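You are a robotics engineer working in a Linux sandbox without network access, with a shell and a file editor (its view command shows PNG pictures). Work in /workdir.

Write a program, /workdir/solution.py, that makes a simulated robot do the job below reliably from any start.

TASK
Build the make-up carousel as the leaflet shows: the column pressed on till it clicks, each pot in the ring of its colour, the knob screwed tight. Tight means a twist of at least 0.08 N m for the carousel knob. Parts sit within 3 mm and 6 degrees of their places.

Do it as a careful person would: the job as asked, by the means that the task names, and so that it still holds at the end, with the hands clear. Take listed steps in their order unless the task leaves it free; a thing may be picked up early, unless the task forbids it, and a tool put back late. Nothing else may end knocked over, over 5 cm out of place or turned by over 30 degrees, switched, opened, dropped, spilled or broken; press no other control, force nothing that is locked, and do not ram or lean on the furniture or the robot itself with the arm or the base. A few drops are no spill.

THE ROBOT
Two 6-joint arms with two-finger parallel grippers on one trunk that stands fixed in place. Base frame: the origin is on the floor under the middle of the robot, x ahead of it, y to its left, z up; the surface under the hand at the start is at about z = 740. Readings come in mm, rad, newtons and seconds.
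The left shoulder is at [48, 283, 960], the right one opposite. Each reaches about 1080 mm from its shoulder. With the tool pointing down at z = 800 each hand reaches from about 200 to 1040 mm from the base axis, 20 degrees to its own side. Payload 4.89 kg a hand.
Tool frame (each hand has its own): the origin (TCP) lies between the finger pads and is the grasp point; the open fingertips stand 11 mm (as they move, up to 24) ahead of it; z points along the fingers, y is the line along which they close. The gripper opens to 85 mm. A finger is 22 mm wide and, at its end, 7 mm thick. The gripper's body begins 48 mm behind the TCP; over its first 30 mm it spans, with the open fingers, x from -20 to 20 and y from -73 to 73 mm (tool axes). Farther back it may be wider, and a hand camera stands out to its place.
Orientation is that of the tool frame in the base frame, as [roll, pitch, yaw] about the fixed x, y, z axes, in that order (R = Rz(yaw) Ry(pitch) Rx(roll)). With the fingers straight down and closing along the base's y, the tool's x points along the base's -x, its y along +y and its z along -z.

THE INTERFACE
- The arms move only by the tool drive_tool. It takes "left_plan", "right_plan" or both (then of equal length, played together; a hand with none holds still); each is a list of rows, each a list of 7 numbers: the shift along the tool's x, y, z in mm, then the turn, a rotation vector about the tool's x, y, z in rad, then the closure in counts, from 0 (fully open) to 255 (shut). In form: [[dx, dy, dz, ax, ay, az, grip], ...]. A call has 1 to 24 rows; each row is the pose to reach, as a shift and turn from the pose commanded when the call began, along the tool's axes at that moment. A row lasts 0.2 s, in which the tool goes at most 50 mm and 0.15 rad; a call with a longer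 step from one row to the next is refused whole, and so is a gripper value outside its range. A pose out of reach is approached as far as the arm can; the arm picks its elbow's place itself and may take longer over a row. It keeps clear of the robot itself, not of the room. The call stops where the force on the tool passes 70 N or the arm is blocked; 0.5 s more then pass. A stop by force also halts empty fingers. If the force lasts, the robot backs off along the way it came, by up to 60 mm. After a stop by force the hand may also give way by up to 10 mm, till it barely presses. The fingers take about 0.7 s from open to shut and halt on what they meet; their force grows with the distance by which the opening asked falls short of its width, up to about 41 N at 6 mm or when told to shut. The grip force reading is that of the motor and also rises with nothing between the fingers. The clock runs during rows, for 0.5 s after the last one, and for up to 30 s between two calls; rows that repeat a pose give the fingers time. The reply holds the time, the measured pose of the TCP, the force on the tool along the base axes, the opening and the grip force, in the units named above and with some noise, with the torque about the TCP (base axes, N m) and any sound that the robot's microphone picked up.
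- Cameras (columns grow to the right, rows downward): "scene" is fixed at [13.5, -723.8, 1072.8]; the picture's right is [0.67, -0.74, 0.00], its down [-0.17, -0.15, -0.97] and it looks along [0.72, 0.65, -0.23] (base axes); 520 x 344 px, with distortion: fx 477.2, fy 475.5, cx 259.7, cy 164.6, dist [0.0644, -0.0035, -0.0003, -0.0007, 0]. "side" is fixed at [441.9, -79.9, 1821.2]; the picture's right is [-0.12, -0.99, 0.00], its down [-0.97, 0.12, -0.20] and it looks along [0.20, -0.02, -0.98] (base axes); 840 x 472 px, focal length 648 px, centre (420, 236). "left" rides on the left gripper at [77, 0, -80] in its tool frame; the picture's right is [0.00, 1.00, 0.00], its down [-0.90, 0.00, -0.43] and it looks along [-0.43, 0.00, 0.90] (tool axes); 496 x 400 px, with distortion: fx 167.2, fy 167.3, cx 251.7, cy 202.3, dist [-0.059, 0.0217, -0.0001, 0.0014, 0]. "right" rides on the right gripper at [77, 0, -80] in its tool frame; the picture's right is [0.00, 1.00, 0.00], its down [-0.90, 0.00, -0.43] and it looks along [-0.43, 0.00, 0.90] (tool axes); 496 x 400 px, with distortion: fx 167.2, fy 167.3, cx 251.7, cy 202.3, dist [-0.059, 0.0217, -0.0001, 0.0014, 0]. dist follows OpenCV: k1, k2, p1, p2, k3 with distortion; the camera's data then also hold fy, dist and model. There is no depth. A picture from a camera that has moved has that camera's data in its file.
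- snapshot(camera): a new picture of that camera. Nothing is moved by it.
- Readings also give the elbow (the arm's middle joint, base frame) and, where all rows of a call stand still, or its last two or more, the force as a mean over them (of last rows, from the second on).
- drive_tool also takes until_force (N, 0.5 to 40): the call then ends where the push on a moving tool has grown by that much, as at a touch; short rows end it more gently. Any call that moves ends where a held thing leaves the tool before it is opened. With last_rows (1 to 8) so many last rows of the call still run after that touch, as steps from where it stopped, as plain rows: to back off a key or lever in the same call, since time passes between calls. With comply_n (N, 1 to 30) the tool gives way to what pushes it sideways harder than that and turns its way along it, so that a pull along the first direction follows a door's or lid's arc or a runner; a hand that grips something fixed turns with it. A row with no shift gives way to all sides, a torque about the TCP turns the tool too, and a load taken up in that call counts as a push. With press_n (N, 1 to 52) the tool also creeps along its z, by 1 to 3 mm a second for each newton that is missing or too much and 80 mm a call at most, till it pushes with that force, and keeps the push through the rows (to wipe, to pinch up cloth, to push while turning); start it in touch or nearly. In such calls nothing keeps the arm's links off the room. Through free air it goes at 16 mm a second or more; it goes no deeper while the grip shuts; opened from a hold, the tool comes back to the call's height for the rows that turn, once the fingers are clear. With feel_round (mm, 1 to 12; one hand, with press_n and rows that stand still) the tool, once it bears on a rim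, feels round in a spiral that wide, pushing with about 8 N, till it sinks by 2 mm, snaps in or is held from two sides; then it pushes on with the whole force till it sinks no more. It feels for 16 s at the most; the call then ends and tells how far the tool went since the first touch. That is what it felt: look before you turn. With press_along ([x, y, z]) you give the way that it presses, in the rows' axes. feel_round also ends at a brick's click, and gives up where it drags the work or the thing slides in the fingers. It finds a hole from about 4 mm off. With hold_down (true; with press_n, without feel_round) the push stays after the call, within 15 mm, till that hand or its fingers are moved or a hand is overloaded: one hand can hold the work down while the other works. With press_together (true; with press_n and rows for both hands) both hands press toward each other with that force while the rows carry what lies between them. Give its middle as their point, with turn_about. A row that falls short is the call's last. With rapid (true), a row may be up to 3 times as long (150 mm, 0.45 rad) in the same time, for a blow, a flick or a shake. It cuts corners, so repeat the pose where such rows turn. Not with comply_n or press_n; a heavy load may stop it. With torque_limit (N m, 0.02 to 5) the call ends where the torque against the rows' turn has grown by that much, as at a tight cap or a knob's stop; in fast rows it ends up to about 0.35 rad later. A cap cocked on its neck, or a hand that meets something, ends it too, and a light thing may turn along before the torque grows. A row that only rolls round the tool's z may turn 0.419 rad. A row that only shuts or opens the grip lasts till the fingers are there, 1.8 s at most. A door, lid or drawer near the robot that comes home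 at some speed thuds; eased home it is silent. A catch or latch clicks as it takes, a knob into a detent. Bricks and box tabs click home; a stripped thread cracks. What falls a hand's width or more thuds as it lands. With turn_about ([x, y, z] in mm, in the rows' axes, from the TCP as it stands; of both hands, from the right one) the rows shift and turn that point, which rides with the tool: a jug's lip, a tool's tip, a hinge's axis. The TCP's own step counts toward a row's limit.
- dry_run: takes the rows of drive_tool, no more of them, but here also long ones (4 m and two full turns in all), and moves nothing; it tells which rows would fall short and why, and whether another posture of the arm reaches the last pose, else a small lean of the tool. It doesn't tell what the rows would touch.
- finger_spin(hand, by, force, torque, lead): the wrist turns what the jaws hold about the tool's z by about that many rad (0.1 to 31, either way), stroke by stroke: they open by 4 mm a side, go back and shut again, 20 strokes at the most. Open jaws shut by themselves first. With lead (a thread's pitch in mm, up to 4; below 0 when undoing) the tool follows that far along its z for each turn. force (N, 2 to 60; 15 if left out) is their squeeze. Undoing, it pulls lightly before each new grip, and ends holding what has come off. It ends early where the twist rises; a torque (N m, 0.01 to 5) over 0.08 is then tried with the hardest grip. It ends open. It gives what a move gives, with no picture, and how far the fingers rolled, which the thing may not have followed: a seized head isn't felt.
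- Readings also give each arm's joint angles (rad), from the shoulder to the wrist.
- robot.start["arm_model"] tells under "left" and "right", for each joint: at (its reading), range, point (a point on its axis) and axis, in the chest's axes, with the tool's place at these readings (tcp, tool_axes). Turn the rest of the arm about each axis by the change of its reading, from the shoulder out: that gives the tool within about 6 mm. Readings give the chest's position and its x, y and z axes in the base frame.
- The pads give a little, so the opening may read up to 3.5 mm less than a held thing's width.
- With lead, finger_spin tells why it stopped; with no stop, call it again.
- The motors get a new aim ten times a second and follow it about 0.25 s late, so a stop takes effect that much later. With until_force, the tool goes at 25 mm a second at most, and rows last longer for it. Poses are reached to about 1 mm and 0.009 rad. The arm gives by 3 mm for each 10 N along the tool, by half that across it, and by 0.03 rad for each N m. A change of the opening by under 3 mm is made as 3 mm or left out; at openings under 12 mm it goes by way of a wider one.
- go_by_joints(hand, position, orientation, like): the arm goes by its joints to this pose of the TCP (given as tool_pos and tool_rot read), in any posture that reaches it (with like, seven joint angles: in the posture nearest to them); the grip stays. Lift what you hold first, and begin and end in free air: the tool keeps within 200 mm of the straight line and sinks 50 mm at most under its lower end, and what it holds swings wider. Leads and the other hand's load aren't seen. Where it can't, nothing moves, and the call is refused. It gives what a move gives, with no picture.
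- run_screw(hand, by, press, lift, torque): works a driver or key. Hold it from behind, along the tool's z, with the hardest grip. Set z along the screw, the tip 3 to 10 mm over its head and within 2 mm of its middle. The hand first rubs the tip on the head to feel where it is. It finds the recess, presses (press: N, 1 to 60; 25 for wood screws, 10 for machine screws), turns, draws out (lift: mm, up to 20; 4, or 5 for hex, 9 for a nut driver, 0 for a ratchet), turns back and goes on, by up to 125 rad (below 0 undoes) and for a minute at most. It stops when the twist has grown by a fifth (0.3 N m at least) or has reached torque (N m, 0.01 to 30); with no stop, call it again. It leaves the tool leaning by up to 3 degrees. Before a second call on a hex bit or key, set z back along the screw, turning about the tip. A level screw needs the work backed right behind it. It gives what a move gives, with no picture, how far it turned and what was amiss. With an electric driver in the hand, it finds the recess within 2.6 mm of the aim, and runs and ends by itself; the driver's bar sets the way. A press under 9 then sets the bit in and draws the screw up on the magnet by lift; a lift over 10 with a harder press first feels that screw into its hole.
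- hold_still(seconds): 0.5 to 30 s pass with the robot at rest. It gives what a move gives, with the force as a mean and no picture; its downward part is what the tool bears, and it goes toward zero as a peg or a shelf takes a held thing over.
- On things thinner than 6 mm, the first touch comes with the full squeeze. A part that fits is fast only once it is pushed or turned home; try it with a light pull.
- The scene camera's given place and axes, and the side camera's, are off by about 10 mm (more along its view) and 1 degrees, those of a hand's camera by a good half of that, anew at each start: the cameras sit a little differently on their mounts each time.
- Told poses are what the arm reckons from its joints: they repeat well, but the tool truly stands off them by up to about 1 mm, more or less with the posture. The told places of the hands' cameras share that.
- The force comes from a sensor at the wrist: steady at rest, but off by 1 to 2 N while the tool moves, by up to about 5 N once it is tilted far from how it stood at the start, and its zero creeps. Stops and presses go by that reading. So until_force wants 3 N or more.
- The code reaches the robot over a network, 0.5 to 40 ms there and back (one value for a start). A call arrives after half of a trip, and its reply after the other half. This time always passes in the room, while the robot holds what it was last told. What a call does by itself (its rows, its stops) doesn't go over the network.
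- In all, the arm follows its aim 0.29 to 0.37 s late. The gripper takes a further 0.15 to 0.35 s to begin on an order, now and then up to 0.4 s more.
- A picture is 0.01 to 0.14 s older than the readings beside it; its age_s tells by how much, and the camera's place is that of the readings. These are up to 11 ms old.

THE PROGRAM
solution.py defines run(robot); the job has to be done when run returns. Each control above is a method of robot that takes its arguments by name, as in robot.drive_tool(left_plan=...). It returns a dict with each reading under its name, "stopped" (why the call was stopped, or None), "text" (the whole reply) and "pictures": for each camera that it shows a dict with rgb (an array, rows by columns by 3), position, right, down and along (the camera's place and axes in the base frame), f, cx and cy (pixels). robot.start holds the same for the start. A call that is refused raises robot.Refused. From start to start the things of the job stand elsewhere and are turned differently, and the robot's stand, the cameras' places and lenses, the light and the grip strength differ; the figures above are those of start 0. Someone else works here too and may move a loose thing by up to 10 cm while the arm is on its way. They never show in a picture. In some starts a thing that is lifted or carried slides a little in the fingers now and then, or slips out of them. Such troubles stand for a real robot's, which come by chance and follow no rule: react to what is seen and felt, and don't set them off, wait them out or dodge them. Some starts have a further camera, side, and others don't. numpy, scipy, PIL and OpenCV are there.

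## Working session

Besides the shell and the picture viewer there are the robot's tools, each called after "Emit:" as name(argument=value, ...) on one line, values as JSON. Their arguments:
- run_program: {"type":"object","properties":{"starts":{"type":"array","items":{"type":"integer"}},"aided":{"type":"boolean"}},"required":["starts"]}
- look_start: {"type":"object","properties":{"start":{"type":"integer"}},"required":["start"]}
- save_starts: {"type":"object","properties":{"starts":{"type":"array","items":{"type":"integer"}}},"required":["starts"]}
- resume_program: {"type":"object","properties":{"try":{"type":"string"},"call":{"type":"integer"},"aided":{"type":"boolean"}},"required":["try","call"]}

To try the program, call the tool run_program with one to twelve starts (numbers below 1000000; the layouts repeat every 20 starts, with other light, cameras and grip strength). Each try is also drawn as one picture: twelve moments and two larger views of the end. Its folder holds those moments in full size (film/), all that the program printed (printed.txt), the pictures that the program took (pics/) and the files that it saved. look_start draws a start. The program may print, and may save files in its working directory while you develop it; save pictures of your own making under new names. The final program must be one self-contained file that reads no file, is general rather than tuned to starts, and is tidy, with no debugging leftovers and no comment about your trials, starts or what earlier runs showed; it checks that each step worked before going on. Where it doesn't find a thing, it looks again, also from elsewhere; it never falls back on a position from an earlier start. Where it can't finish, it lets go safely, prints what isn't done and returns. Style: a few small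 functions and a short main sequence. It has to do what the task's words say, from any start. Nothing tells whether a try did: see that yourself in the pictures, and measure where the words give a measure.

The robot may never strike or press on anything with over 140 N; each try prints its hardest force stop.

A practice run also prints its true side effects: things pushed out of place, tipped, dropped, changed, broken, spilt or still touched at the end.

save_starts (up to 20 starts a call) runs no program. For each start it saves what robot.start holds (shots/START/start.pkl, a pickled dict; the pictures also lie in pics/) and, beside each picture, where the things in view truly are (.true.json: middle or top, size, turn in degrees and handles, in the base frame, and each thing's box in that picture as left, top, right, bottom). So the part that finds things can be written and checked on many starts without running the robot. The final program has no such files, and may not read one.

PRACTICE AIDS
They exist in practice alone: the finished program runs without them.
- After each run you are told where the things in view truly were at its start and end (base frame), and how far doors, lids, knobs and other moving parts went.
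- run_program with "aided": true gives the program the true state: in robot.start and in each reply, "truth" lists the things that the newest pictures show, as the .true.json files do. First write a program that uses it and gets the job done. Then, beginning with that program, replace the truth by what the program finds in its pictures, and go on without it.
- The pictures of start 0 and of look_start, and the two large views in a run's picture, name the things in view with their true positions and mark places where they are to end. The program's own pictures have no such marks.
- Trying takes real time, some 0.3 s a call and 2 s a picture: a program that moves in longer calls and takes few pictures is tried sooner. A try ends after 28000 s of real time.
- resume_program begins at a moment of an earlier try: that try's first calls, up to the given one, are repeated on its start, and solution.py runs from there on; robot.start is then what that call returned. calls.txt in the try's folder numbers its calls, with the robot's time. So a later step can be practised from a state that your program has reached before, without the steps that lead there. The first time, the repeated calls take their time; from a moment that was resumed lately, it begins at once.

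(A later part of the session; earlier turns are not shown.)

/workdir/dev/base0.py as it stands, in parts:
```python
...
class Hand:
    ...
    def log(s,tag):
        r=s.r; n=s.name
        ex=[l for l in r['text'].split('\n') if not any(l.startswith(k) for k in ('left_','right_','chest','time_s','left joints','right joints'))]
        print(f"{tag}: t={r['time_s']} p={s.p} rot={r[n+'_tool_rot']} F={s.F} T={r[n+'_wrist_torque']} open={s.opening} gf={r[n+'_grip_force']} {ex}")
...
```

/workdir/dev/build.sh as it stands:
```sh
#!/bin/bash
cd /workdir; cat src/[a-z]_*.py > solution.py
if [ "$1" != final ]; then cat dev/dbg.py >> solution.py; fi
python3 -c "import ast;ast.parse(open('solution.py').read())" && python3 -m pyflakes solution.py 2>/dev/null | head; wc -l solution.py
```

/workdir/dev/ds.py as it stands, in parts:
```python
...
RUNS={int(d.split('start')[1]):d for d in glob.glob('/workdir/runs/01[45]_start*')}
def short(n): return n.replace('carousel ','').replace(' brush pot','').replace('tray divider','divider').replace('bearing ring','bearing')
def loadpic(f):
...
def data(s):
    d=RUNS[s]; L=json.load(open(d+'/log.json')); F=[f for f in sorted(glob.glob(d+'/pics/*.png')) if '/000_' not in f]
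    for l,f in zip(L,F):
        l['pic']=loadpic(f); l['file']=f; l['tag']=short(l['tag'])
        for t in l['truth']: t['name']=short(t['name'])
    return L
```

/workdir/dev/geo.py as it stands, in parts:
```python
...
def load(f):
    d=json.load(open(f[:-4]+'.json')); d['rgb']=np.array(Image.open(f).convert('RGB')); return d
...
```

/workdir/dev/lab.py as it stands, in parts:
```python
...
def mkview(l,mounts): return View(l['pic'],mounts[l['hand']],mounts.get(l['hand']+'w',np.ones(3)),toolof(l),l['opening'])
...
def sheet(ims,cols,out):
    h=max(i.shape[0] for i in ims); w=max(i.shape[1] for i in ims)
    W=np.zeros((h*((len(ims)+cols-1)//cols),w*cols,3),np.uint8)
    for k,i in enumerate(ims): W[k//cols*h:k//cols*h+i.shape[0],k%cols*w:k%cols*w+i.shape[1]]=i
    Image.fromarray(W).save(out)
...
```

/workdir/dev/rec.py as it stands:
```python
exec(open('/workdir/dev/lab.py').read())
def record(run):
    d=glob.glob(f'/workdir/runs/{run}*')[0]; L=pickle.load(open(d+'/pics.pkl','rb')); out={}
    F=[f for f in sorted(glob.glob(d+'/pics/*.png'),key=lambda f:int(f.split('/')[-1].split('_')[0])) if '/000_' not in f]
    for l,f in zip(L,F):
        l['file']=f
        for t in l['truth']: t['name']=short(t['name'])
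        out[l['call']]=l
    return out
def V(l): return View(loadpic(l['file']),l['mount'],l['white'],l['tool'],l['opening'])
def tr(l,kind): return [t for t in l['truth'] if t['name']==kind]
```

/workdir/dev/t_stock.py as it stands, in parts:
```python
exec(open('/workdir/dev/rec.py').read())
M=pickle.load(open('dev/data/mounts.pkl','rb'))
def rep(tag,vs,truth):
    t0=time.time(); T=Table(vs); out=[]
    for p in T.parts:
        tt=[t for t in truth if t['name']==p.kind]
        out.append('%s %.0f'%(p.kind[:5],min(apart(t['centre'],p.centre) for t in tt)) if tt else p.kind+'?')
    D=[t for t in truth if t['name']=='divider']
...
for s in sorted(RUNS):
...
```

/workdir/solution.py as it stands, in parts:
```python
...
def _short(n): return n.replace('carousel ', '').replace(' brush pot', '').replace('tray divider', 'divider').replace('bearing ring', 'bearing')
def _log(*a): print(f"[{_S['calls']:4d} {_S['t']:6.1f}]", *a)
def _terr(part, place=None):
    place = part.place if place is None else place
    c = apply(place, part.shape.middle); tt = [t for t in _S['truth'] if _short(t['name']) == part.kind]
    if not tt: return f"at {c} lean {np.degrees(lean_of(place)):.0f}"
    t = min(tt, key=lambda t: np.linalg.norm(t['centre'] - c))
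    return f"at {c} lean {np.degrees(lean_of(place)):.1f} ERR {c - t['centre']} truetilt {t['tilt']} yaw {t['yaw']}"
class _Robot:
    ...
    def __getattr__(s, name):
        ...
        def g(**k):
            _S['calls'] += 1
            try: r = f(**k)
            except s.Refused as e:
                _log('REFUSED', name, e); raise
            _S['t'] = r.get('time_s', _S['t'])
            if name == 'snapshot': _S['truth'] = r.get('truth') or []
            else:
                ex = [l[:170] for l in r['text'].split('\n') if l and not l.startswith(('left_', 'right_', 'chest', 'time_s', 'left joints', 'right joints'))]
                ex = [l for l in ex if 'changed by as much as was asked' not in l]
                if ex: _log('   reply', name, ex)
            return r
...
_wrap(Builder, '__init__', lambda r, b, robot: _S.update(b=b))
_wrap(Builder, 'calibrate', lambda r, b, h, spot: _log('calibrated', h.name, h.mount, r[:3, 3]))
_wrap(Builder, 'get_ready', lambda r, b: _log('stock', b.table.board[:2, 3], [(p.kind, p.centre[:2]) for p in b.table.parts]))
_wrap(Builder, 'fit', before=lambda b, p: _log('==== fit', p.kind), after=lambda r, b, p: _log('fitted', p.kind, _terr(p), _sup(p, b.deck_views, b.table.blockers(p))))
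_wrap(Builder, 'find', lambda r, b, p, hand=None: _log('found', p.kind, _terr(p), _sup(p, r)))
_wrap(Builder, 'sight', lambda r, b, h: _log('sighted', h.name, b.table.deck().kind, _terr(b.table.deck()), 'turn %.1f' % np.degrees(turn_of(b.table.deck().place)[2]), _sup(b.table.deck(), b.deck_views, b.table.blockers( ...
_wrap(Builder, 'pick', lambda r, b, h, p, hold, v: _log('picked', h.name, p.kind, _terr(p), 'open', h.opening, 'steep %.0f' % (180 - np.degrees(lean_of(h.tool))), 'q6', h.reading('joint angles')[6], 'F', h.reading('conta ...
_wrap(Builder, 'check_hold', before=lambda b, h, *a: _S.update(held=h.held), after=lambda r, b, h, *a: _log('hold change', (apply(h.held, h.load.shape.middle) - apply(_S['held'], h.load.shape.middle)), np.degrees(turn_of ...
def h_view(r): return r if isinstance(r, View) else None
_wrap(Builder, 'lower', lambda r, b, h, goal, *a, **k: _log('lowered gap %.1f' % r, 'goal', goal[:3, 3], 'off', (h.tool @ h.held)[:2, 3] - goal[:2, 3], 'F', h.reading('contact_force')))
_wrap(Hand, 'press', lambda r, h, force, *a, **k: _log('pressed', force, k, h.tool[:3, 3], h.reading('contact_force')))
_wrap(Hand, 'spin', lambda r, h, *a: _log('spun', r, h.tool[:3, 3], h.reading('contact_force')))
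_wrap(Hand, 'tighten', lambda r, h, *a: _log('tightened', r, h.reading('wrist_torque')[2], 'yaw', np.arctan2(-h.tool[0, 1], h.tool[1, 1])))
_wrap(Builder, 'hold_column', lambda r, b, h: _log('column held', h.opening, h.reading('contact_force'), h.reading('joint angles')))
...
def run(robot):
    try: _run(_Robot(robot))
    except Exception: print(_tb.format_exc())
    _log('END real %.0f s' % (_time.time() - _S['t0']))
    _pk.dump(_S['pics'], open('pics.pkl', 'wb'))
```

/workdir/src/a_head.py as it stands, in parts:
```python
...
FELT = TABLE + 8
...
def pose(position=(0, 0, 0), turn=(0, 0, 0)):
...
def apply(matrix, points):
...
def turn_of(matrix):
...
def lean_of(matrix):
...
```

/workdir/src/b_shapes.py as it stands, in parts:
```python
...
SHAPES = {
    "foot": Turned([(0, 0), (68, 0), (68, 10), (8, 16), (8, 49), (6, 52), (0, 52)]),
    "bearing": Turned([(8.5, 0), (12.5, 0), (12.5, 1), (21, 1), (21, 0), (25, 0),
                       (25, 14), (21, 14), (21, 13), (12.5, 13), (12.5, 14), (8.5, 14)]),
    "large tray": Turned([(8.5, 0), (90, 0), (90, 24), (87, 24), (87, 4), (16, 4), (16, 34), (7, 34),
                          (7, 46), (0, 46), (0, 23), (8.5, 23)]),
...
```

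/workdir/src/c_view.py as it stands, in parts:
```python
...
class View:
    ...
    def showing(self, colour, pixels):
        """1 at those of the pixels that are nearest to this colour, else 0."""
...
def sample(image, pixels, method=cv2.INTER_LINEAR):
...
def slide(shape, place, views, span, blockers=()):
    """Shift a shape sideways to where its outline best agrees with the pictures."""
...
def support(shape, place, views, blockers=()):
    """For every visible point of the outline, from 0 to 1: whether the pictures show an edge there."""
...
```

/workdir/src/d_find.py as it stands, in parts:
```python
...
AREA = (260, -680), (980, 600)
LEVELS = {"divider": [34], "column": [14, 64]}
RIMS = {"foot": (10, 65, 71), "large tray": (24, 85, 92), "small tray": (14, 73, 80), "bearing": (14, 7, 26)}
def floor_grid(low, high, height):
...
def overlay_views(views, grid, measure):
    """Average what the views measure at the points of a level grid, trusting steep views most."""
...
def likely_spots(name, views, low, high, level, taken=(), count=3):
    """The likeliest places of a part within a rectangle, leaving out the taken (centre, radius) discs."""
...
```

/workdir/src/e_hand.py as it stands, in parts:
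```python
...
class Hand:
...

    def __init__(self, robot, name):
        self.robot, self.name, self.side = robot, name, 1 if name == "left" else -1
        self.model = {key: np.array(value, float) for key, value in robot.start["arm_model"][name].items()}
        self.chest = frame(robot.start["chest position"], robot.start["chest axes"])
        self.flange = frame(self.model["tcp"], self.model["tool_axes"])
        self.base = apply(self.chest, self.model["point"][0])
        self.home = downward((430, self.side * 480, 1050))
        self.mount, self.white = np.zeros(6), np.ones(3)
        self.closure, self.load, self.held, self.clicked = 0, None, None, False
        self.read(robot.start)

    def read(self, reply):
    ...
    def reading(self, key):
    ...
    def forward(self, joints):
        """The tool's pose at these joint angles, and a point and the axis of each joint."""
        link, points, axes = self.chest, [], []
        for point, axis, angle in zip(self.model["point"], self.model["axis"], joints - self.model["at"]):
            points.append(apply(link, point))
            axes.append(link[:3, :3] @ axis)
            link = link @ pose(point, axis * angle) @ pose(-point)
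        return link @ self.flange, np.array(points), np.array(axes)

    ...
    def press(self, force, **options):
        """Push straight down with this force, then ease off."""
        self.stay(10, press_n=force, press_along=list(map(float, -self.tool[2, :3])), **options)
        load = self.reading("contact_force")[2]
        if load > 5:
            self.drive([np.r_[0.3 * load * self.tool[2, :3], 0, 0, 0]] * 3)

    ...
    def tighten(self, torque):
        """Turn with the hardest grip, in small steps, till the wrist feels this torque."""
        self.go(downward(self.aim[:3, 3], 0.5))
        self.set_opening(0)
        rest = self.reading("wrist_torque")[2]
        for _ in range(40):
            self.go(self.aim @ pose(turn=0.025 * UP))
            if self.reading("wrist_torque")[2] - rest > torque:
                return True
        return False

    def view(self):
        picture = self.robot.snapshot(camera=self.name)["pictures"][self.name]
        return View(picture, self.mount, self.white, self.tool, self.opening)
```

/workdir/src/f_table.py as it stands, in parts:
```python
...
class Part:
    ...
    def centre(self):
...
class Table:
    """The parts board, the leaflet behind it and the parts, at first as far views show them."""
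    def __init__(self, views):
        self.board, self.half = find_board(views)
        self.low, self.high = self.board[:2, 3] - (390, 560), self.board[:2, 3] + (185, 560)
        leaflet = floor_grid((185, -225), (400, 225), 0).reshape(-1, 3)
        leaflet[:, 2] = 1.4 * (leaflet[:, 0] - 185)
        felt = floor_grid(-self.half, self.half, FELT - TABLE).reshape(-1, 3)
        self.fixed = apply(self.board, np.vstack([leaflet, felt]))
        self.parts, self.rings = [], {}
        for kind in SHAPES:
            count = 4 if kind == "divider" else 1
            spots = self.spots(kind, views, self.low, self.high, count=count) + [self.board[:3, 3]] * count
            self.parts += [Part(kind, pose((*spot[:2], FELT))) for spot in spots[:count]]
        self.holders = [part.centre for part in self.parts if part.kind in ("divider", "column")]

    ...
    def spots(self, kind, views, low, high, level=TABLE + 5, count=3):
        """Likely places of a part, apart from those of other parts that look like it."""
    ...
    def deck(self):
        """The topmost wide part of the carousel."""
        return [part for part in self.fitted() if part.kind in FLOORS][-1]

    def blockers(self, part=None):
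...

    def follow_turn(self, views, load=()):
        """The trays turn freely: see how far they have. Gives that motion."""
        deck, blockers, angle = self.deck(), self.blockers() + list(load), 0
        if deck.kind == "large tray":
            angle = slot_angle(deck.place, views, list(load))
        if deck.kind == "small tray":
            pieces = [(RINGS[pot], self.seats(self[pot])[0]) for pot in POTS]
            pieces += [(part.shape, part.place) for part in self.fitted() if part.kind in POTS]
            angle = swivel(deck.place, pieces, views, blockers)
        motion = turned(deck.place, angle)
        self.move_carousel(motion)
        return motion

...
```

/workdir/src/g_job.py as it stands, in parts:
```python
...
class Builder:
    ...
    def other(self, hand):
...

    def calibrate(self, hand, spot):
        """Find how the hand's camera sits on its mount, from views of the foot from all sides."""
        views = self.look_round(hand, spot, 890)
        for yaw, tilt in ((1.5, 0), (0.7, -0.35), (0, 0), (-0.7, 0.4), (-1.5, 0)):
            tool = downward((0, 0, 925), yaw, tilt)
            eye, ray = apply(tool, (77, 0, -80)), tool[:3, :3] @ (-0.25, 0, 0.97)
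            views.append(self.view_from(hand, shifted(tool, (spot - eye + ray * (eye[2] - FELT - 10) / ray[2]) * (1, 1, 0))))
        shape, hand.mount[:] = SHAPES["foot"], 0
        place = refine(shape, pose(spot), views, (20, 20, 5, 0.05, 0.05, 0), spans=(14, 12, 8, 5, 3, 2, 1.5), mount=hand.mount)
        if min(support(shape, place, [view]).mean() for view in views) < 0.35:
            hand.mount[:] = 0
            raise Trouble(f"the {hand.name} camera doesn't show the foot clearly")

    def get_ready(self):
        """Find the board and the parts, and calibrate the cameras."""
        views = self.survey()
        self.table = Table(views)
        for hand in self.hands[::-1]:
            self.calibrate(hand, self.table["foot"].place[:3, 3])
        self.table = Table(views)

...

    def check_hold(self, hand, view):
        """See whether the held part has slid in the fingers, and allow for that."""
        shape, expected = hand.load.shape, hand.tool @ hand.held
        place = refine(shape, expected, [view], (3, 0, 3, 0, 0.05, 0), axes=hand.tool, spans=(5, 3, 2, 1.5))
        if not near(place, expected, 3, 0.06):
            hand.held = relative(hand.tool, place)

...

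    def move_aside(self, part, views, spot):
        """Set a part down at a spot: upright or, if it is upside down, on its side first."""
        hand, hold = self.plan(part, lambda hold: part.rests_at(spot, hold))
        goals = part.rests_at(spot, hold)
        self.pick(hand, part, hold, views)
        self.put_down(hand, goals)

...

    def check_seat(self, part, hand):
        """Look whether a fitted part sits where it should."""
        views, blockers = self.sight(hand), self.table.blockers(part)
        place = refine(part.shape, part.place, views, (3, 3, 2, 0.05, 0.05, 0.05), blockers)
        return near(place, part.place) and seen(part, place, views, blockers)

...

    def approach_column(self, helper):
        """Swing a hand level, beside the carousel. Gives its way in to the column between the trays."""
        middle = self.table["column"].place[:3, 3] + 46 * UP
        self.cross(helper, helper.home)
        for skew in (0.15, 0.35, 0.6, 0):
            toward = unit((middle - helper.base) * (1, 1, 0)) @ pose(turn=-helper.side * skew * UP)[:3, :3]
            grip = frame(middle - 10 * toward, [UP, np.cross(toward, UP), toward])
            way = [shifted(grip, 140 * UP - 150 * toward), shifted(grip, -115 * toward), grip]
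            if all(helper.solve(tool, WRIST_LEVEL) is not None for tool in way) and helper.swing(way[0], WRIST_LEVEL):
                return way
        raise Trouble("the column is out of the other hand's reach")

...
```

```bash
cd /workdir; cat > dev/t_stock2.py <<'EOF'
exec(open('/workdir/dev/rec.py').read())
M=pickle.load(open('dev/data/mounts.pkl','rb')); ims=[]
for s in (4,5,13):
    L=data(s); ls=[l for l in L if l['tag']=='survey']; vs=[mkview(l,M[s]) for l in ls]; truth=sum((l['truth'] for l in ls),[])
    T=Table(vs); print(s,T['column'].centre,T['knob'].centre,{t['name']:t['centre'] for t in truth if t['name'] in('column','knob','yellow')})
    print(likely_spots('column',vs,T.low,T.high,745))
    row=[]
    for h in (14,64):
        grid=floor_grid(T.low,T.high,745+h); sh=overlay_views(vs,grid,lambda v,p:v.showing('copper',p))
        row.append(np.dstack([np.uint8(255*sh.clip(0,1))]*3)[::-1,::-1])
    im=np.dstack([overlay_views(vs,grid-[0,0,50],lambda v,p:sample(v.image[...,c].copy(),p)) for c in range(3)])
    row.append(np.uint8(np.clip(255*(im/255)**0.7,0,255))[::-1,::-1]); ims+=row
sheet(ims,3,'v.png')
EOF
python3 dev/t_stock2.py
```

```text
4 [550.14 278.22 817.  ] [563.89 276.46 763.5 ] {'yellow': [638.0, -417.0, 768.0], 'column': [615.0, 160.0, 817.0], 'knob': [556.0, 281.0, 755.0]}
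[array([550.14, 278.22, 745.  ]), array([610.94, 158.75, 745.  ]), array([333.94, 116.96, 745.  ])]
5 [549.91 162.03 817.  ] [447.94 248.78 763.5 ] {'yellow': [505.0, -417.0, 765.0], 'column': [550.0, 164.0, 817.0], 'knob': [448.0, 254.0, 755.0]}
[array([549.91, 162.03, 745.  ]), array([448.62, 253.59, 745.  ]), array([566.94, 203.13, 745.  ])]
13 [481.67 349.61 817.  ] [484.83 366.   763.5 ] {'yellow': [590.0, -410.0, 768.0], 'column': [510.0, 165.0, 817.0], 'knob': [484.0, 357.0, 755.0]}
[array([481.67, 349.61, 745.  ]), array([508.69, 163.08, 745.  ]), array([518.56, 207.5 , 745.  ])]
```

View /workdir/v.png

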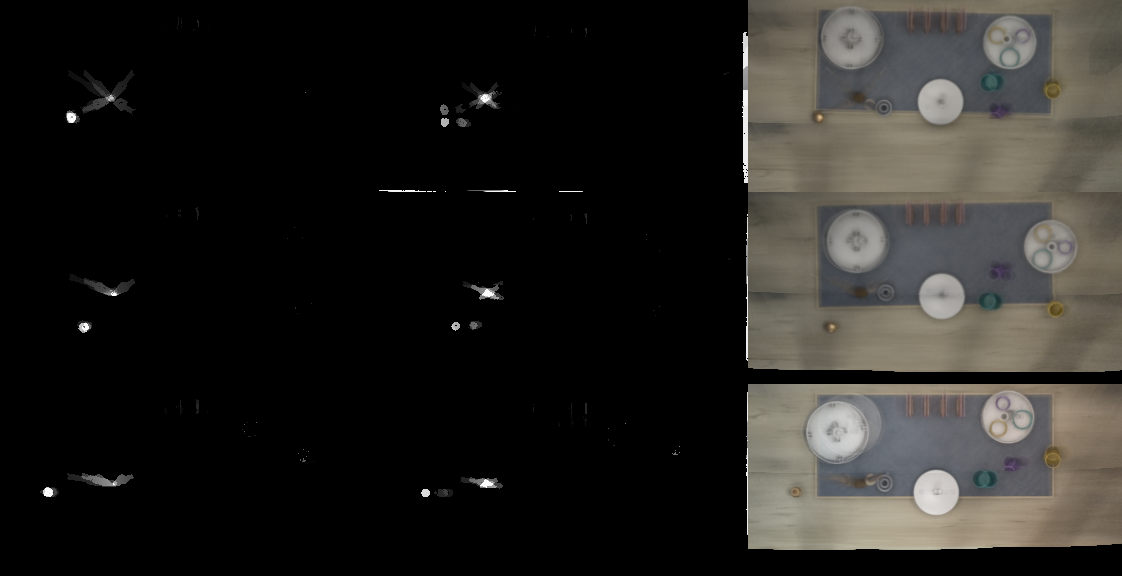

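```bash
cd /workdir; sed -i 's/"column": \[14, 64\]/"column": [28, 46, 64]/' src/d_find.py; sed -i "s/^R=record.*/R=record('017'); ks=sorted(R); ls=[R[k] for k in ks][:8]\nfor l in ls: l['white']=[R[k]['white'] for k in ks if R[k]['hand']==l['hand']][-1]/" dev/t_stock.py; python3 dev/t_stock.py | cut -c1-200
cat > dev/dbg.py <<'EOF'


# ======== DEBUG (not part of the final program)
import time as _time, traceback as _tb, warnings as _w, pickle as _pk
_w.filterwarnings("ignore")
np.set_printoptions(precision=1, suppress=True, linewidth=220)
_S = dict(truth=[], t=0, pics=[], calls=0, b=None, t0=_time.time(), tc={}, views=[])
def _short(n): return n.replace('carousel ', '').replace(' brush pot', '').replace('tray divider', 'divider').replace('bearing ring', 'bearing')
def _log(*a): print(f"[{_S['calls']:4d} {_S['t']:6.1f}]", *a)
def _terr(part, place=None):
    place = part.place if place is None else place
    c = apply(place, part.shape.middle); tt = [t for t in _S['truth'] if _short(t['name']) == part.kind]
    if not tt: return f"at {c} lean {np.degrees(lean_of(place)):.1f}"
    t = min(tt, key=lambda t: np.linalg.norm(t['centre'] - c))
    return f"at {c} lean {np.degrees(lean_of(place)):.1f} ERR {c - t['centre']} tt {t['tilt']} yaw {t['yaw']}"
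class _Robot:
    def __init__(s, r): s._r = r; s.start = r.start; s.Refused = r.Refused
    def __getattr__(s, name):
        f = getattr(s._r, name)
        def g(**k):
            _S['calls'] += 1; t0 = _time.time()
            try: r = f(**k)
            except s.Refused as e:
                _log('REFUSED', name, e); raise
            _S['tc'][name] = _S['tc'].get(name, 0) + _time.time() - t0
            _S['t'] = r.get('time_s', _S['t'])
            if name == 'snapshot': _S['truth'] = r.get('truth') or []
            else:
                ex = [l[:150] for l in r['text'].split('\n') if l and not l.startswith(('left_', 'right_', 'chest', 'time_s', 'left joints', 'right joints'))]
                ex = [l for l in ex if 'changed by as much as was asked' not in l]
                if ex: _log('   reply', name, ex)
            return r
        return g
def _wrap(cls, name, after=None, before=None):
    f = getattr(cls, name)
    def g(self, *a, **k):
        if before: before(self, *a, **k)
        r = f(self, *a, **k)
        if after: after(r, self, *a, **k)
        return r
    setattr(cls, name, g)
def _sup(part, views, bl=()): return [round(float(support(part.shape, part.place, [v], bl).mean()), 2) for v in views]
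def _view(r, h):
    b = _S['b']
    _S['pics'].append(dict(call=_S['calls'], hand=h.name, tool=h.tool, opening=float(h.opening), mount=h.mount.copy(), white=h.white.copy(), truth=_S['truth'],
        load=h.load.kind if h.load else None, held=h.held, parts=[(p.kind, p.place, p.fitted) for p in b.table.parts] if b.table else [], rings=dict(b.table.rings) if b.table else {}))
def _sighted(r, b, h):
    _S['views'] = r; d = b.table.deck()
    _log('sighted', h.name, d.kind, _terr(d), 'turn %.1f' % np.degrees(turn_of(d.place)[2]), _sup(d, r, b.table.blockers(d)))
def _hold(r, b, h, view):
    m = h.load.shape.middle; nom = h.tool @ _S['held']
    tt = [t for t in _S['truth'] if _short(t['name']) == h.load.kind]
    slid = apply(np.linalg.inv(h.tool), min((t['centre'] for t in tt), key=lambda c: np.linalg.norm(c - apply(nom, m)))) - apply(_S['held'], m) if tt else ''
    _log('hold', 'CHANGED' if h.held is not _S['held'] else 'kept', apply(h.held, m) - apply(_S['held'], m), np.degrees(turn_of(h.held @ np.linalg.inv(_S['held']))), 'true slide', slid, _terr(h.load, h.tool @ h.held), 'sup %.2f' % support(h.load.shape, h.tool @ h.held, [view]).mean())
_wrap(Hand, 'view', _view)
_wrap(Builder, '__init__', lambda r, b, robot: _S.update(b=b))
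_wrap(Builder, 'calibrate', lambda r, b, h, spot: _log('calibrated', h.name, h.mount))
_wrap(Builder, 'get_ready', lambda r, b: _log('stock', b.table.board[:2, 3], ' '.join('%s %.0f,%.0f' % (p.kind, *p.centre[:2]) for p in b.table.parts)))
_wrap(Builder, 'fit', before=lambda b, p: _log('==== fit', p.kind))
_wrap(Builder, 'check_seat', lambda r, b, p, h: _log('checked', r, p.kind, _terr(p), _sup(p, _S['views'], b.table.blockers(p))))
_wrap(Builder, 'find', lambda r, b, p: _log('found', p.kind, _terr(p), _sup(p, r)))
_wrap(Builder, 'sight', _sighted)
_wrap(Table, 'follow_turn', lambda r, t, v, load=(): load and _log('turned by %.1f' % np.degrees(turn_of(r)[2]), 'now %.1f' % np.degrees(turn_of(t.deck().place)[2]), _terr(t.deck())))
_wrap(Builder, 'move_aside', before=lambda b, p, v, spot: _log('move aside', p.kind, spot))
_wrap(Builder, 'pick', lambda r, b, h, p, hold, v: _log('picked', h.name, p.kind, _terr(p), 'open', h.opening, 'steep %.0f' % (180 - np.degrees(lean_of(h.tool))), 'F', h.reading('contact_force')))
_wrap(Builder, 'check_hold', before=lambda b, h, *a: _S.update(held=h.held), after=_hold)
_wrap(Builder, 'lower', lambda r, b, h, goal, *a, **k: _log('lowered gap %.1f' % r, 'goal', goal[:3, 3], 'off', (h.tool @ h.held)[:2, 3] - goal[:2, 3], 'F', h.reading('contact_force')))
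_wrap(Hand, 'press', lambda r, h, force, *a, **k: _log('pressed', force, k, h.tool[:3, 3], h.reading('contact_force')))
_wrap(Hand, 'spin', lambda r, h, *a: _log('spun', r, h.tool[:3, 3], h.reading('contact_force')))
_wrap(Hand, 'tighten', lambda r, h, *a: _log('tightened', r, h.reading('wrist_torque')[2], 'yaw %.2f' % np.arctan2(-h.tool[0, 1], h.tool[1, 1]), 'helper', _S['b'].other(h).opening, _S['b'].other(h).reading('contact_force')))
_wrap(Builder, 'approach_column', lambda r, b, h: _log('helper swung', h.reading('joint angles')))
_run = run
def run(robot):
    try: _run(_Robot(robot))
    except Exception: print(_tb.format_exc())
    _log('END real %.0f s' % (_time.time() - _S['t0']), 'cpu %.0f' % _time.process_time(), {k: round(v) for k, v in _S['tc'].items()})
    _pk.dump(_S['pics'], open('pics.pkl', 'wb'))
EOF
dev/build.sh
```

```text
017 ['foot 3', 'beari 4', 'large 1', 'divid 2', 'divid 2', 'divid 3', 'divid 1', 'colum 2', 'small 3', 'yello 6', 'purpl 6', 'teal 4', 'knob 6'] cover 3 6.2s
1 ['foot 1', 'beari 2', 'large 3', 'divid 0', 'divid 2', 'divid 1', 'divid 0', 'colum 2', 'small 2', 'yello 2', 'purpl 4', 'teal 2', 'knob 5'] cover 2 6.3s
1 ['foot 4', 'beari 5', 'large 2', 'divid 5', 'divid 4', 'divid 7', 'divid 4', 'colum 7', 'small 3', 'yello 2', 'purpl 3', 'teal 3', 'knob 6'] cover 7 6.3s
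2 ['foot 1', 'beari 1', 'large 3', 'divid 2', 'divid 3', 'divid 4', 'divid 4', 'colum 3', 'small 2', 'yello 3', 'purpl 2', 'teal 0', 'knob 3'] cover 4 6.2s
2 ['foot 2', 'beari 1', 'large 2', 'divid 3', 'divid 5', 'divid 5', 'divid 5', 'colum 4', 'small 5', 'yello 3', 'purpl 2', 'teal 2', 'knob 2'] cover 5 6.4s
3 ['foot 1', 'beari 2', 'large 1', 'divid 3', 'divid 2', 'divid 2', 'divid 2', 'colum 1', 'small 2', 'yello 6', 'purpl 1', 'teal 4', 'knob 2'] cover 3 6.4s
3 ['foot 6', 'beari 6', 'large 6', 'divid 6', 'divid 6', 'divid 5', 'divid 6', 'colum 6', 'small 8', 'yello 13', 'purpl 7', 'teal 12', 'knob 7'] cover 6 6.3s
4 ['foot 1', 'beari 1', 'large 2', 'divid 4', 'divid 3', 'divid 7', 'divid 6', 'colum 6', 'small 1', 'yello 2', 'purpl 2', 'teal 3', 'knob 5'] cover 7 6.4s
4 ['foot 6', 'beari 4', 'large 4', 'divid 8', 'divid 7', 'divid 9', 'divid 10', 'colum 8', 'small 9', 'yello 12', 'purpl 8', 'teal 10', 'knob 8'] cover 10 6.3s
5 ['foot 1', 'beari 1', 'large 2', 'divid 2', 'divid 2', 'divid 2', 'divid 2', 'colum 3', 'small 3', 'yello 5', 'purpl 1', 'teal 2', 'knob 5'] cover 2 6.4s
5 ['foot 6', 'beari 7', 'large 4', 'divid 6', 'divid 4', 'divid 6', 'divid 4', 'colum 9', 'small 4', 'yello 9', 'purpl 6', 'teal 6', 'knob 11'] cover 6 6.2s
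6 ['foot 1', 'beari 0', 'large 1', 'divid 1', 'divid 2', 'divid 1', 'divid 3', 'colum 4', 'small 3', 'yello 7', 'purpl 2', 'teal 2', 'knob 3'] cover 3 6.1s
6 ['foot 2', 'beari 2', 'large 4', 'divid 0', 'divid 0', 'divid 3', 'divid 1', 'colum 6', 'small 2', 'yello 2', 'purpl 3', 'teal 1', 'knob 4'] cover 3 6.1s
7 ['foot 0', 'beari 0', 'large 3', 'divid 2', 'divid 1', 'divid 1', 'divid 2', 'colum 7', 'small 1', 'yello 3', 'purpl 1', 'teal 2', 'knob 2'] cover 2 6.2s
7 ['foot 1', 'beari 3', 'large 4', 'divid 3', 'divid 3', 'divid 4', 'divid 1', 'colum 1', 'small 6', 'yello 4', 'purpl 1', 'teal 5', 'knob 7'] cover 4 6.6s
8 ['foot 2', 'beari 1', 'large 2', 'divid 1', 'divid 1', 'divid 1', 'divid 0', 'colum 1', 'small 2', 'yello 4', 'purpl 3', 'teal 1', 'knob 4'] cover 1 6.5s
8 ['foot 4', 'beari 5', 'large 9', 'divid 5', 'divid 4', 'divid 7', 'divid 5', 'colum 4', 'small 1', 'yello 1', 'purpl 6', 'teal 4', 'knob 16'] cover 7 6.4s
11 ['foot 1', 'beari 3', 'large 2', 'divid 2', 'divid 3', 'divid 4', 'divid 3', 'colum 4', 'small 1', 'yello 7', 'purpl 4', 'teal 2', 'knob 4'] cover 4 6.6s
11 ['foot 1', 'beari 1', 'large 5', 'divid 1', 'divid 2', 'divid 1', 'divid 2', 'colum 3', 'small 6', 'yello 5', 'purpl 7', 'teal 5', 'knob 2'] cover 2 6.2s
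13 ['foot 1', 'beari 1', 'large 2', 'divid 1', 'divid 2', 'divid 1', 'divid 1', 'colum 186', 'small 1', 'yello 2', 'purpl 1', 'teal 2', 'knob 8'] cover 2 6.3s
13 ['foot 5', 'beari 4', 'large 2', 'divid 7', 'divid 5', 'divid 6', 'divid 5', 'colum 185', 'small 9', 'yello 12', 'purpl 7', 'teal 8', 'knob 8'] cover 7 6.2s
16 ['foot 1', 'beari 2', 'large 1', 'divid 3', 'divid 2', 'divid 6', 'divid 4', 'colum 5', 'small 1', 'yello 3', 'purpl 7', 'teal 1', 'knob 2'] cover 6 6.4s
16 ['foot 4', 'beari 3', 'large 5', 'divid 5', 'divid 5', 'divid 7', 'divid 6', 'colum 10', 'small 6', 'yello 6', 'purpl 8', 'teal 6', 'knob 4'] cover 7 6.3s
17 ['foot 1', 'beari 2', 'large 1', 'divid 2', 'divid 3', 'divid 4', 'divid 4', 'colum 7', 'small 1', 'yello 3', 'purpl 1', 'teal 2', 'knob 4'] cover 4 6.4s
17 ['foot 3', 'beari 2', 'large 5', 'divid 7', 'divid 5', 'divid 7', 'divid 5', 'colum 7', 'small 3', 'yello 3', 'purpl 2', 'teal 1', 'knob 6'] cover 7 6.4s
1336 solution.py
```

```bash
cd /workdir; python3 - <<'EOF'
def sub(f, a, b, n=1):
    s=open(f).read(); assert a in s, (f,a); open(f,'w').write(s.replace(a,b,n))
sub('src/f_table.py','''            spots = self.spots(kind, views, self.low, self.high, count=count) + [self.board[:3, 3]] * count
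            self.parts += [Part(kind, pose((*spot[:2], FELT))) for spot in spots[:count]]
''','''            spots = self.spots(kind, views, self.low, self.high, count=4)
            if kind == "column":  # only its shape tells it from the knob
                spots.sort(key=lambda spot: -slide(SHAPES[kind], pose(spot), views, 14)[1])
            self.parts += [Part(kind, pose((*spot[:2], FELT))) for spot in (spots + [self.board[:3, 3]] * 4)[:count]]
''')
EOF
python3 dev/t_stock.py | awk '{print $1, $16,$17,$26,$27}' | tr '\n' ';'; dev/build.sh
```

```text
017 'colum 2', 'knob 6'];1 'colum 2', 'knob 5'];1 'colum 7', 'knob 6'];2 'colum 3', 'knob 3'];2 'colum 4', 'knob 2'];3 'colum 1', 'knob 2'];3 'colum 6', 'knob 7'];4 'colum 6', 'knob 5'];4 'colum 8', 'knob 8'];5 'colum 3', 'knob 5'];5 'colum 9', 'knob 11'];6 'colum 4', 'knob 3'];6 'colum 6', 'knob 4'];7 'colum 7', 'knob 2'];7 'colum 1', 'knob 7'];8 'colum 1', 'knob 4'];8 'colum 4', 'knob 16'];11 'colum 4', 'knob 4'];11 'colum 3', 'knob 2'];13 'colum 4', 'knob 3'];13 'colum 5', 'knob 5'];16 'colum 5', 'knob 2'];16 'colum 10', 'knob 4'];17 'colum 7', 'knob 4'];17 'colum 7', 'knob 6'];1338 solution.py
```

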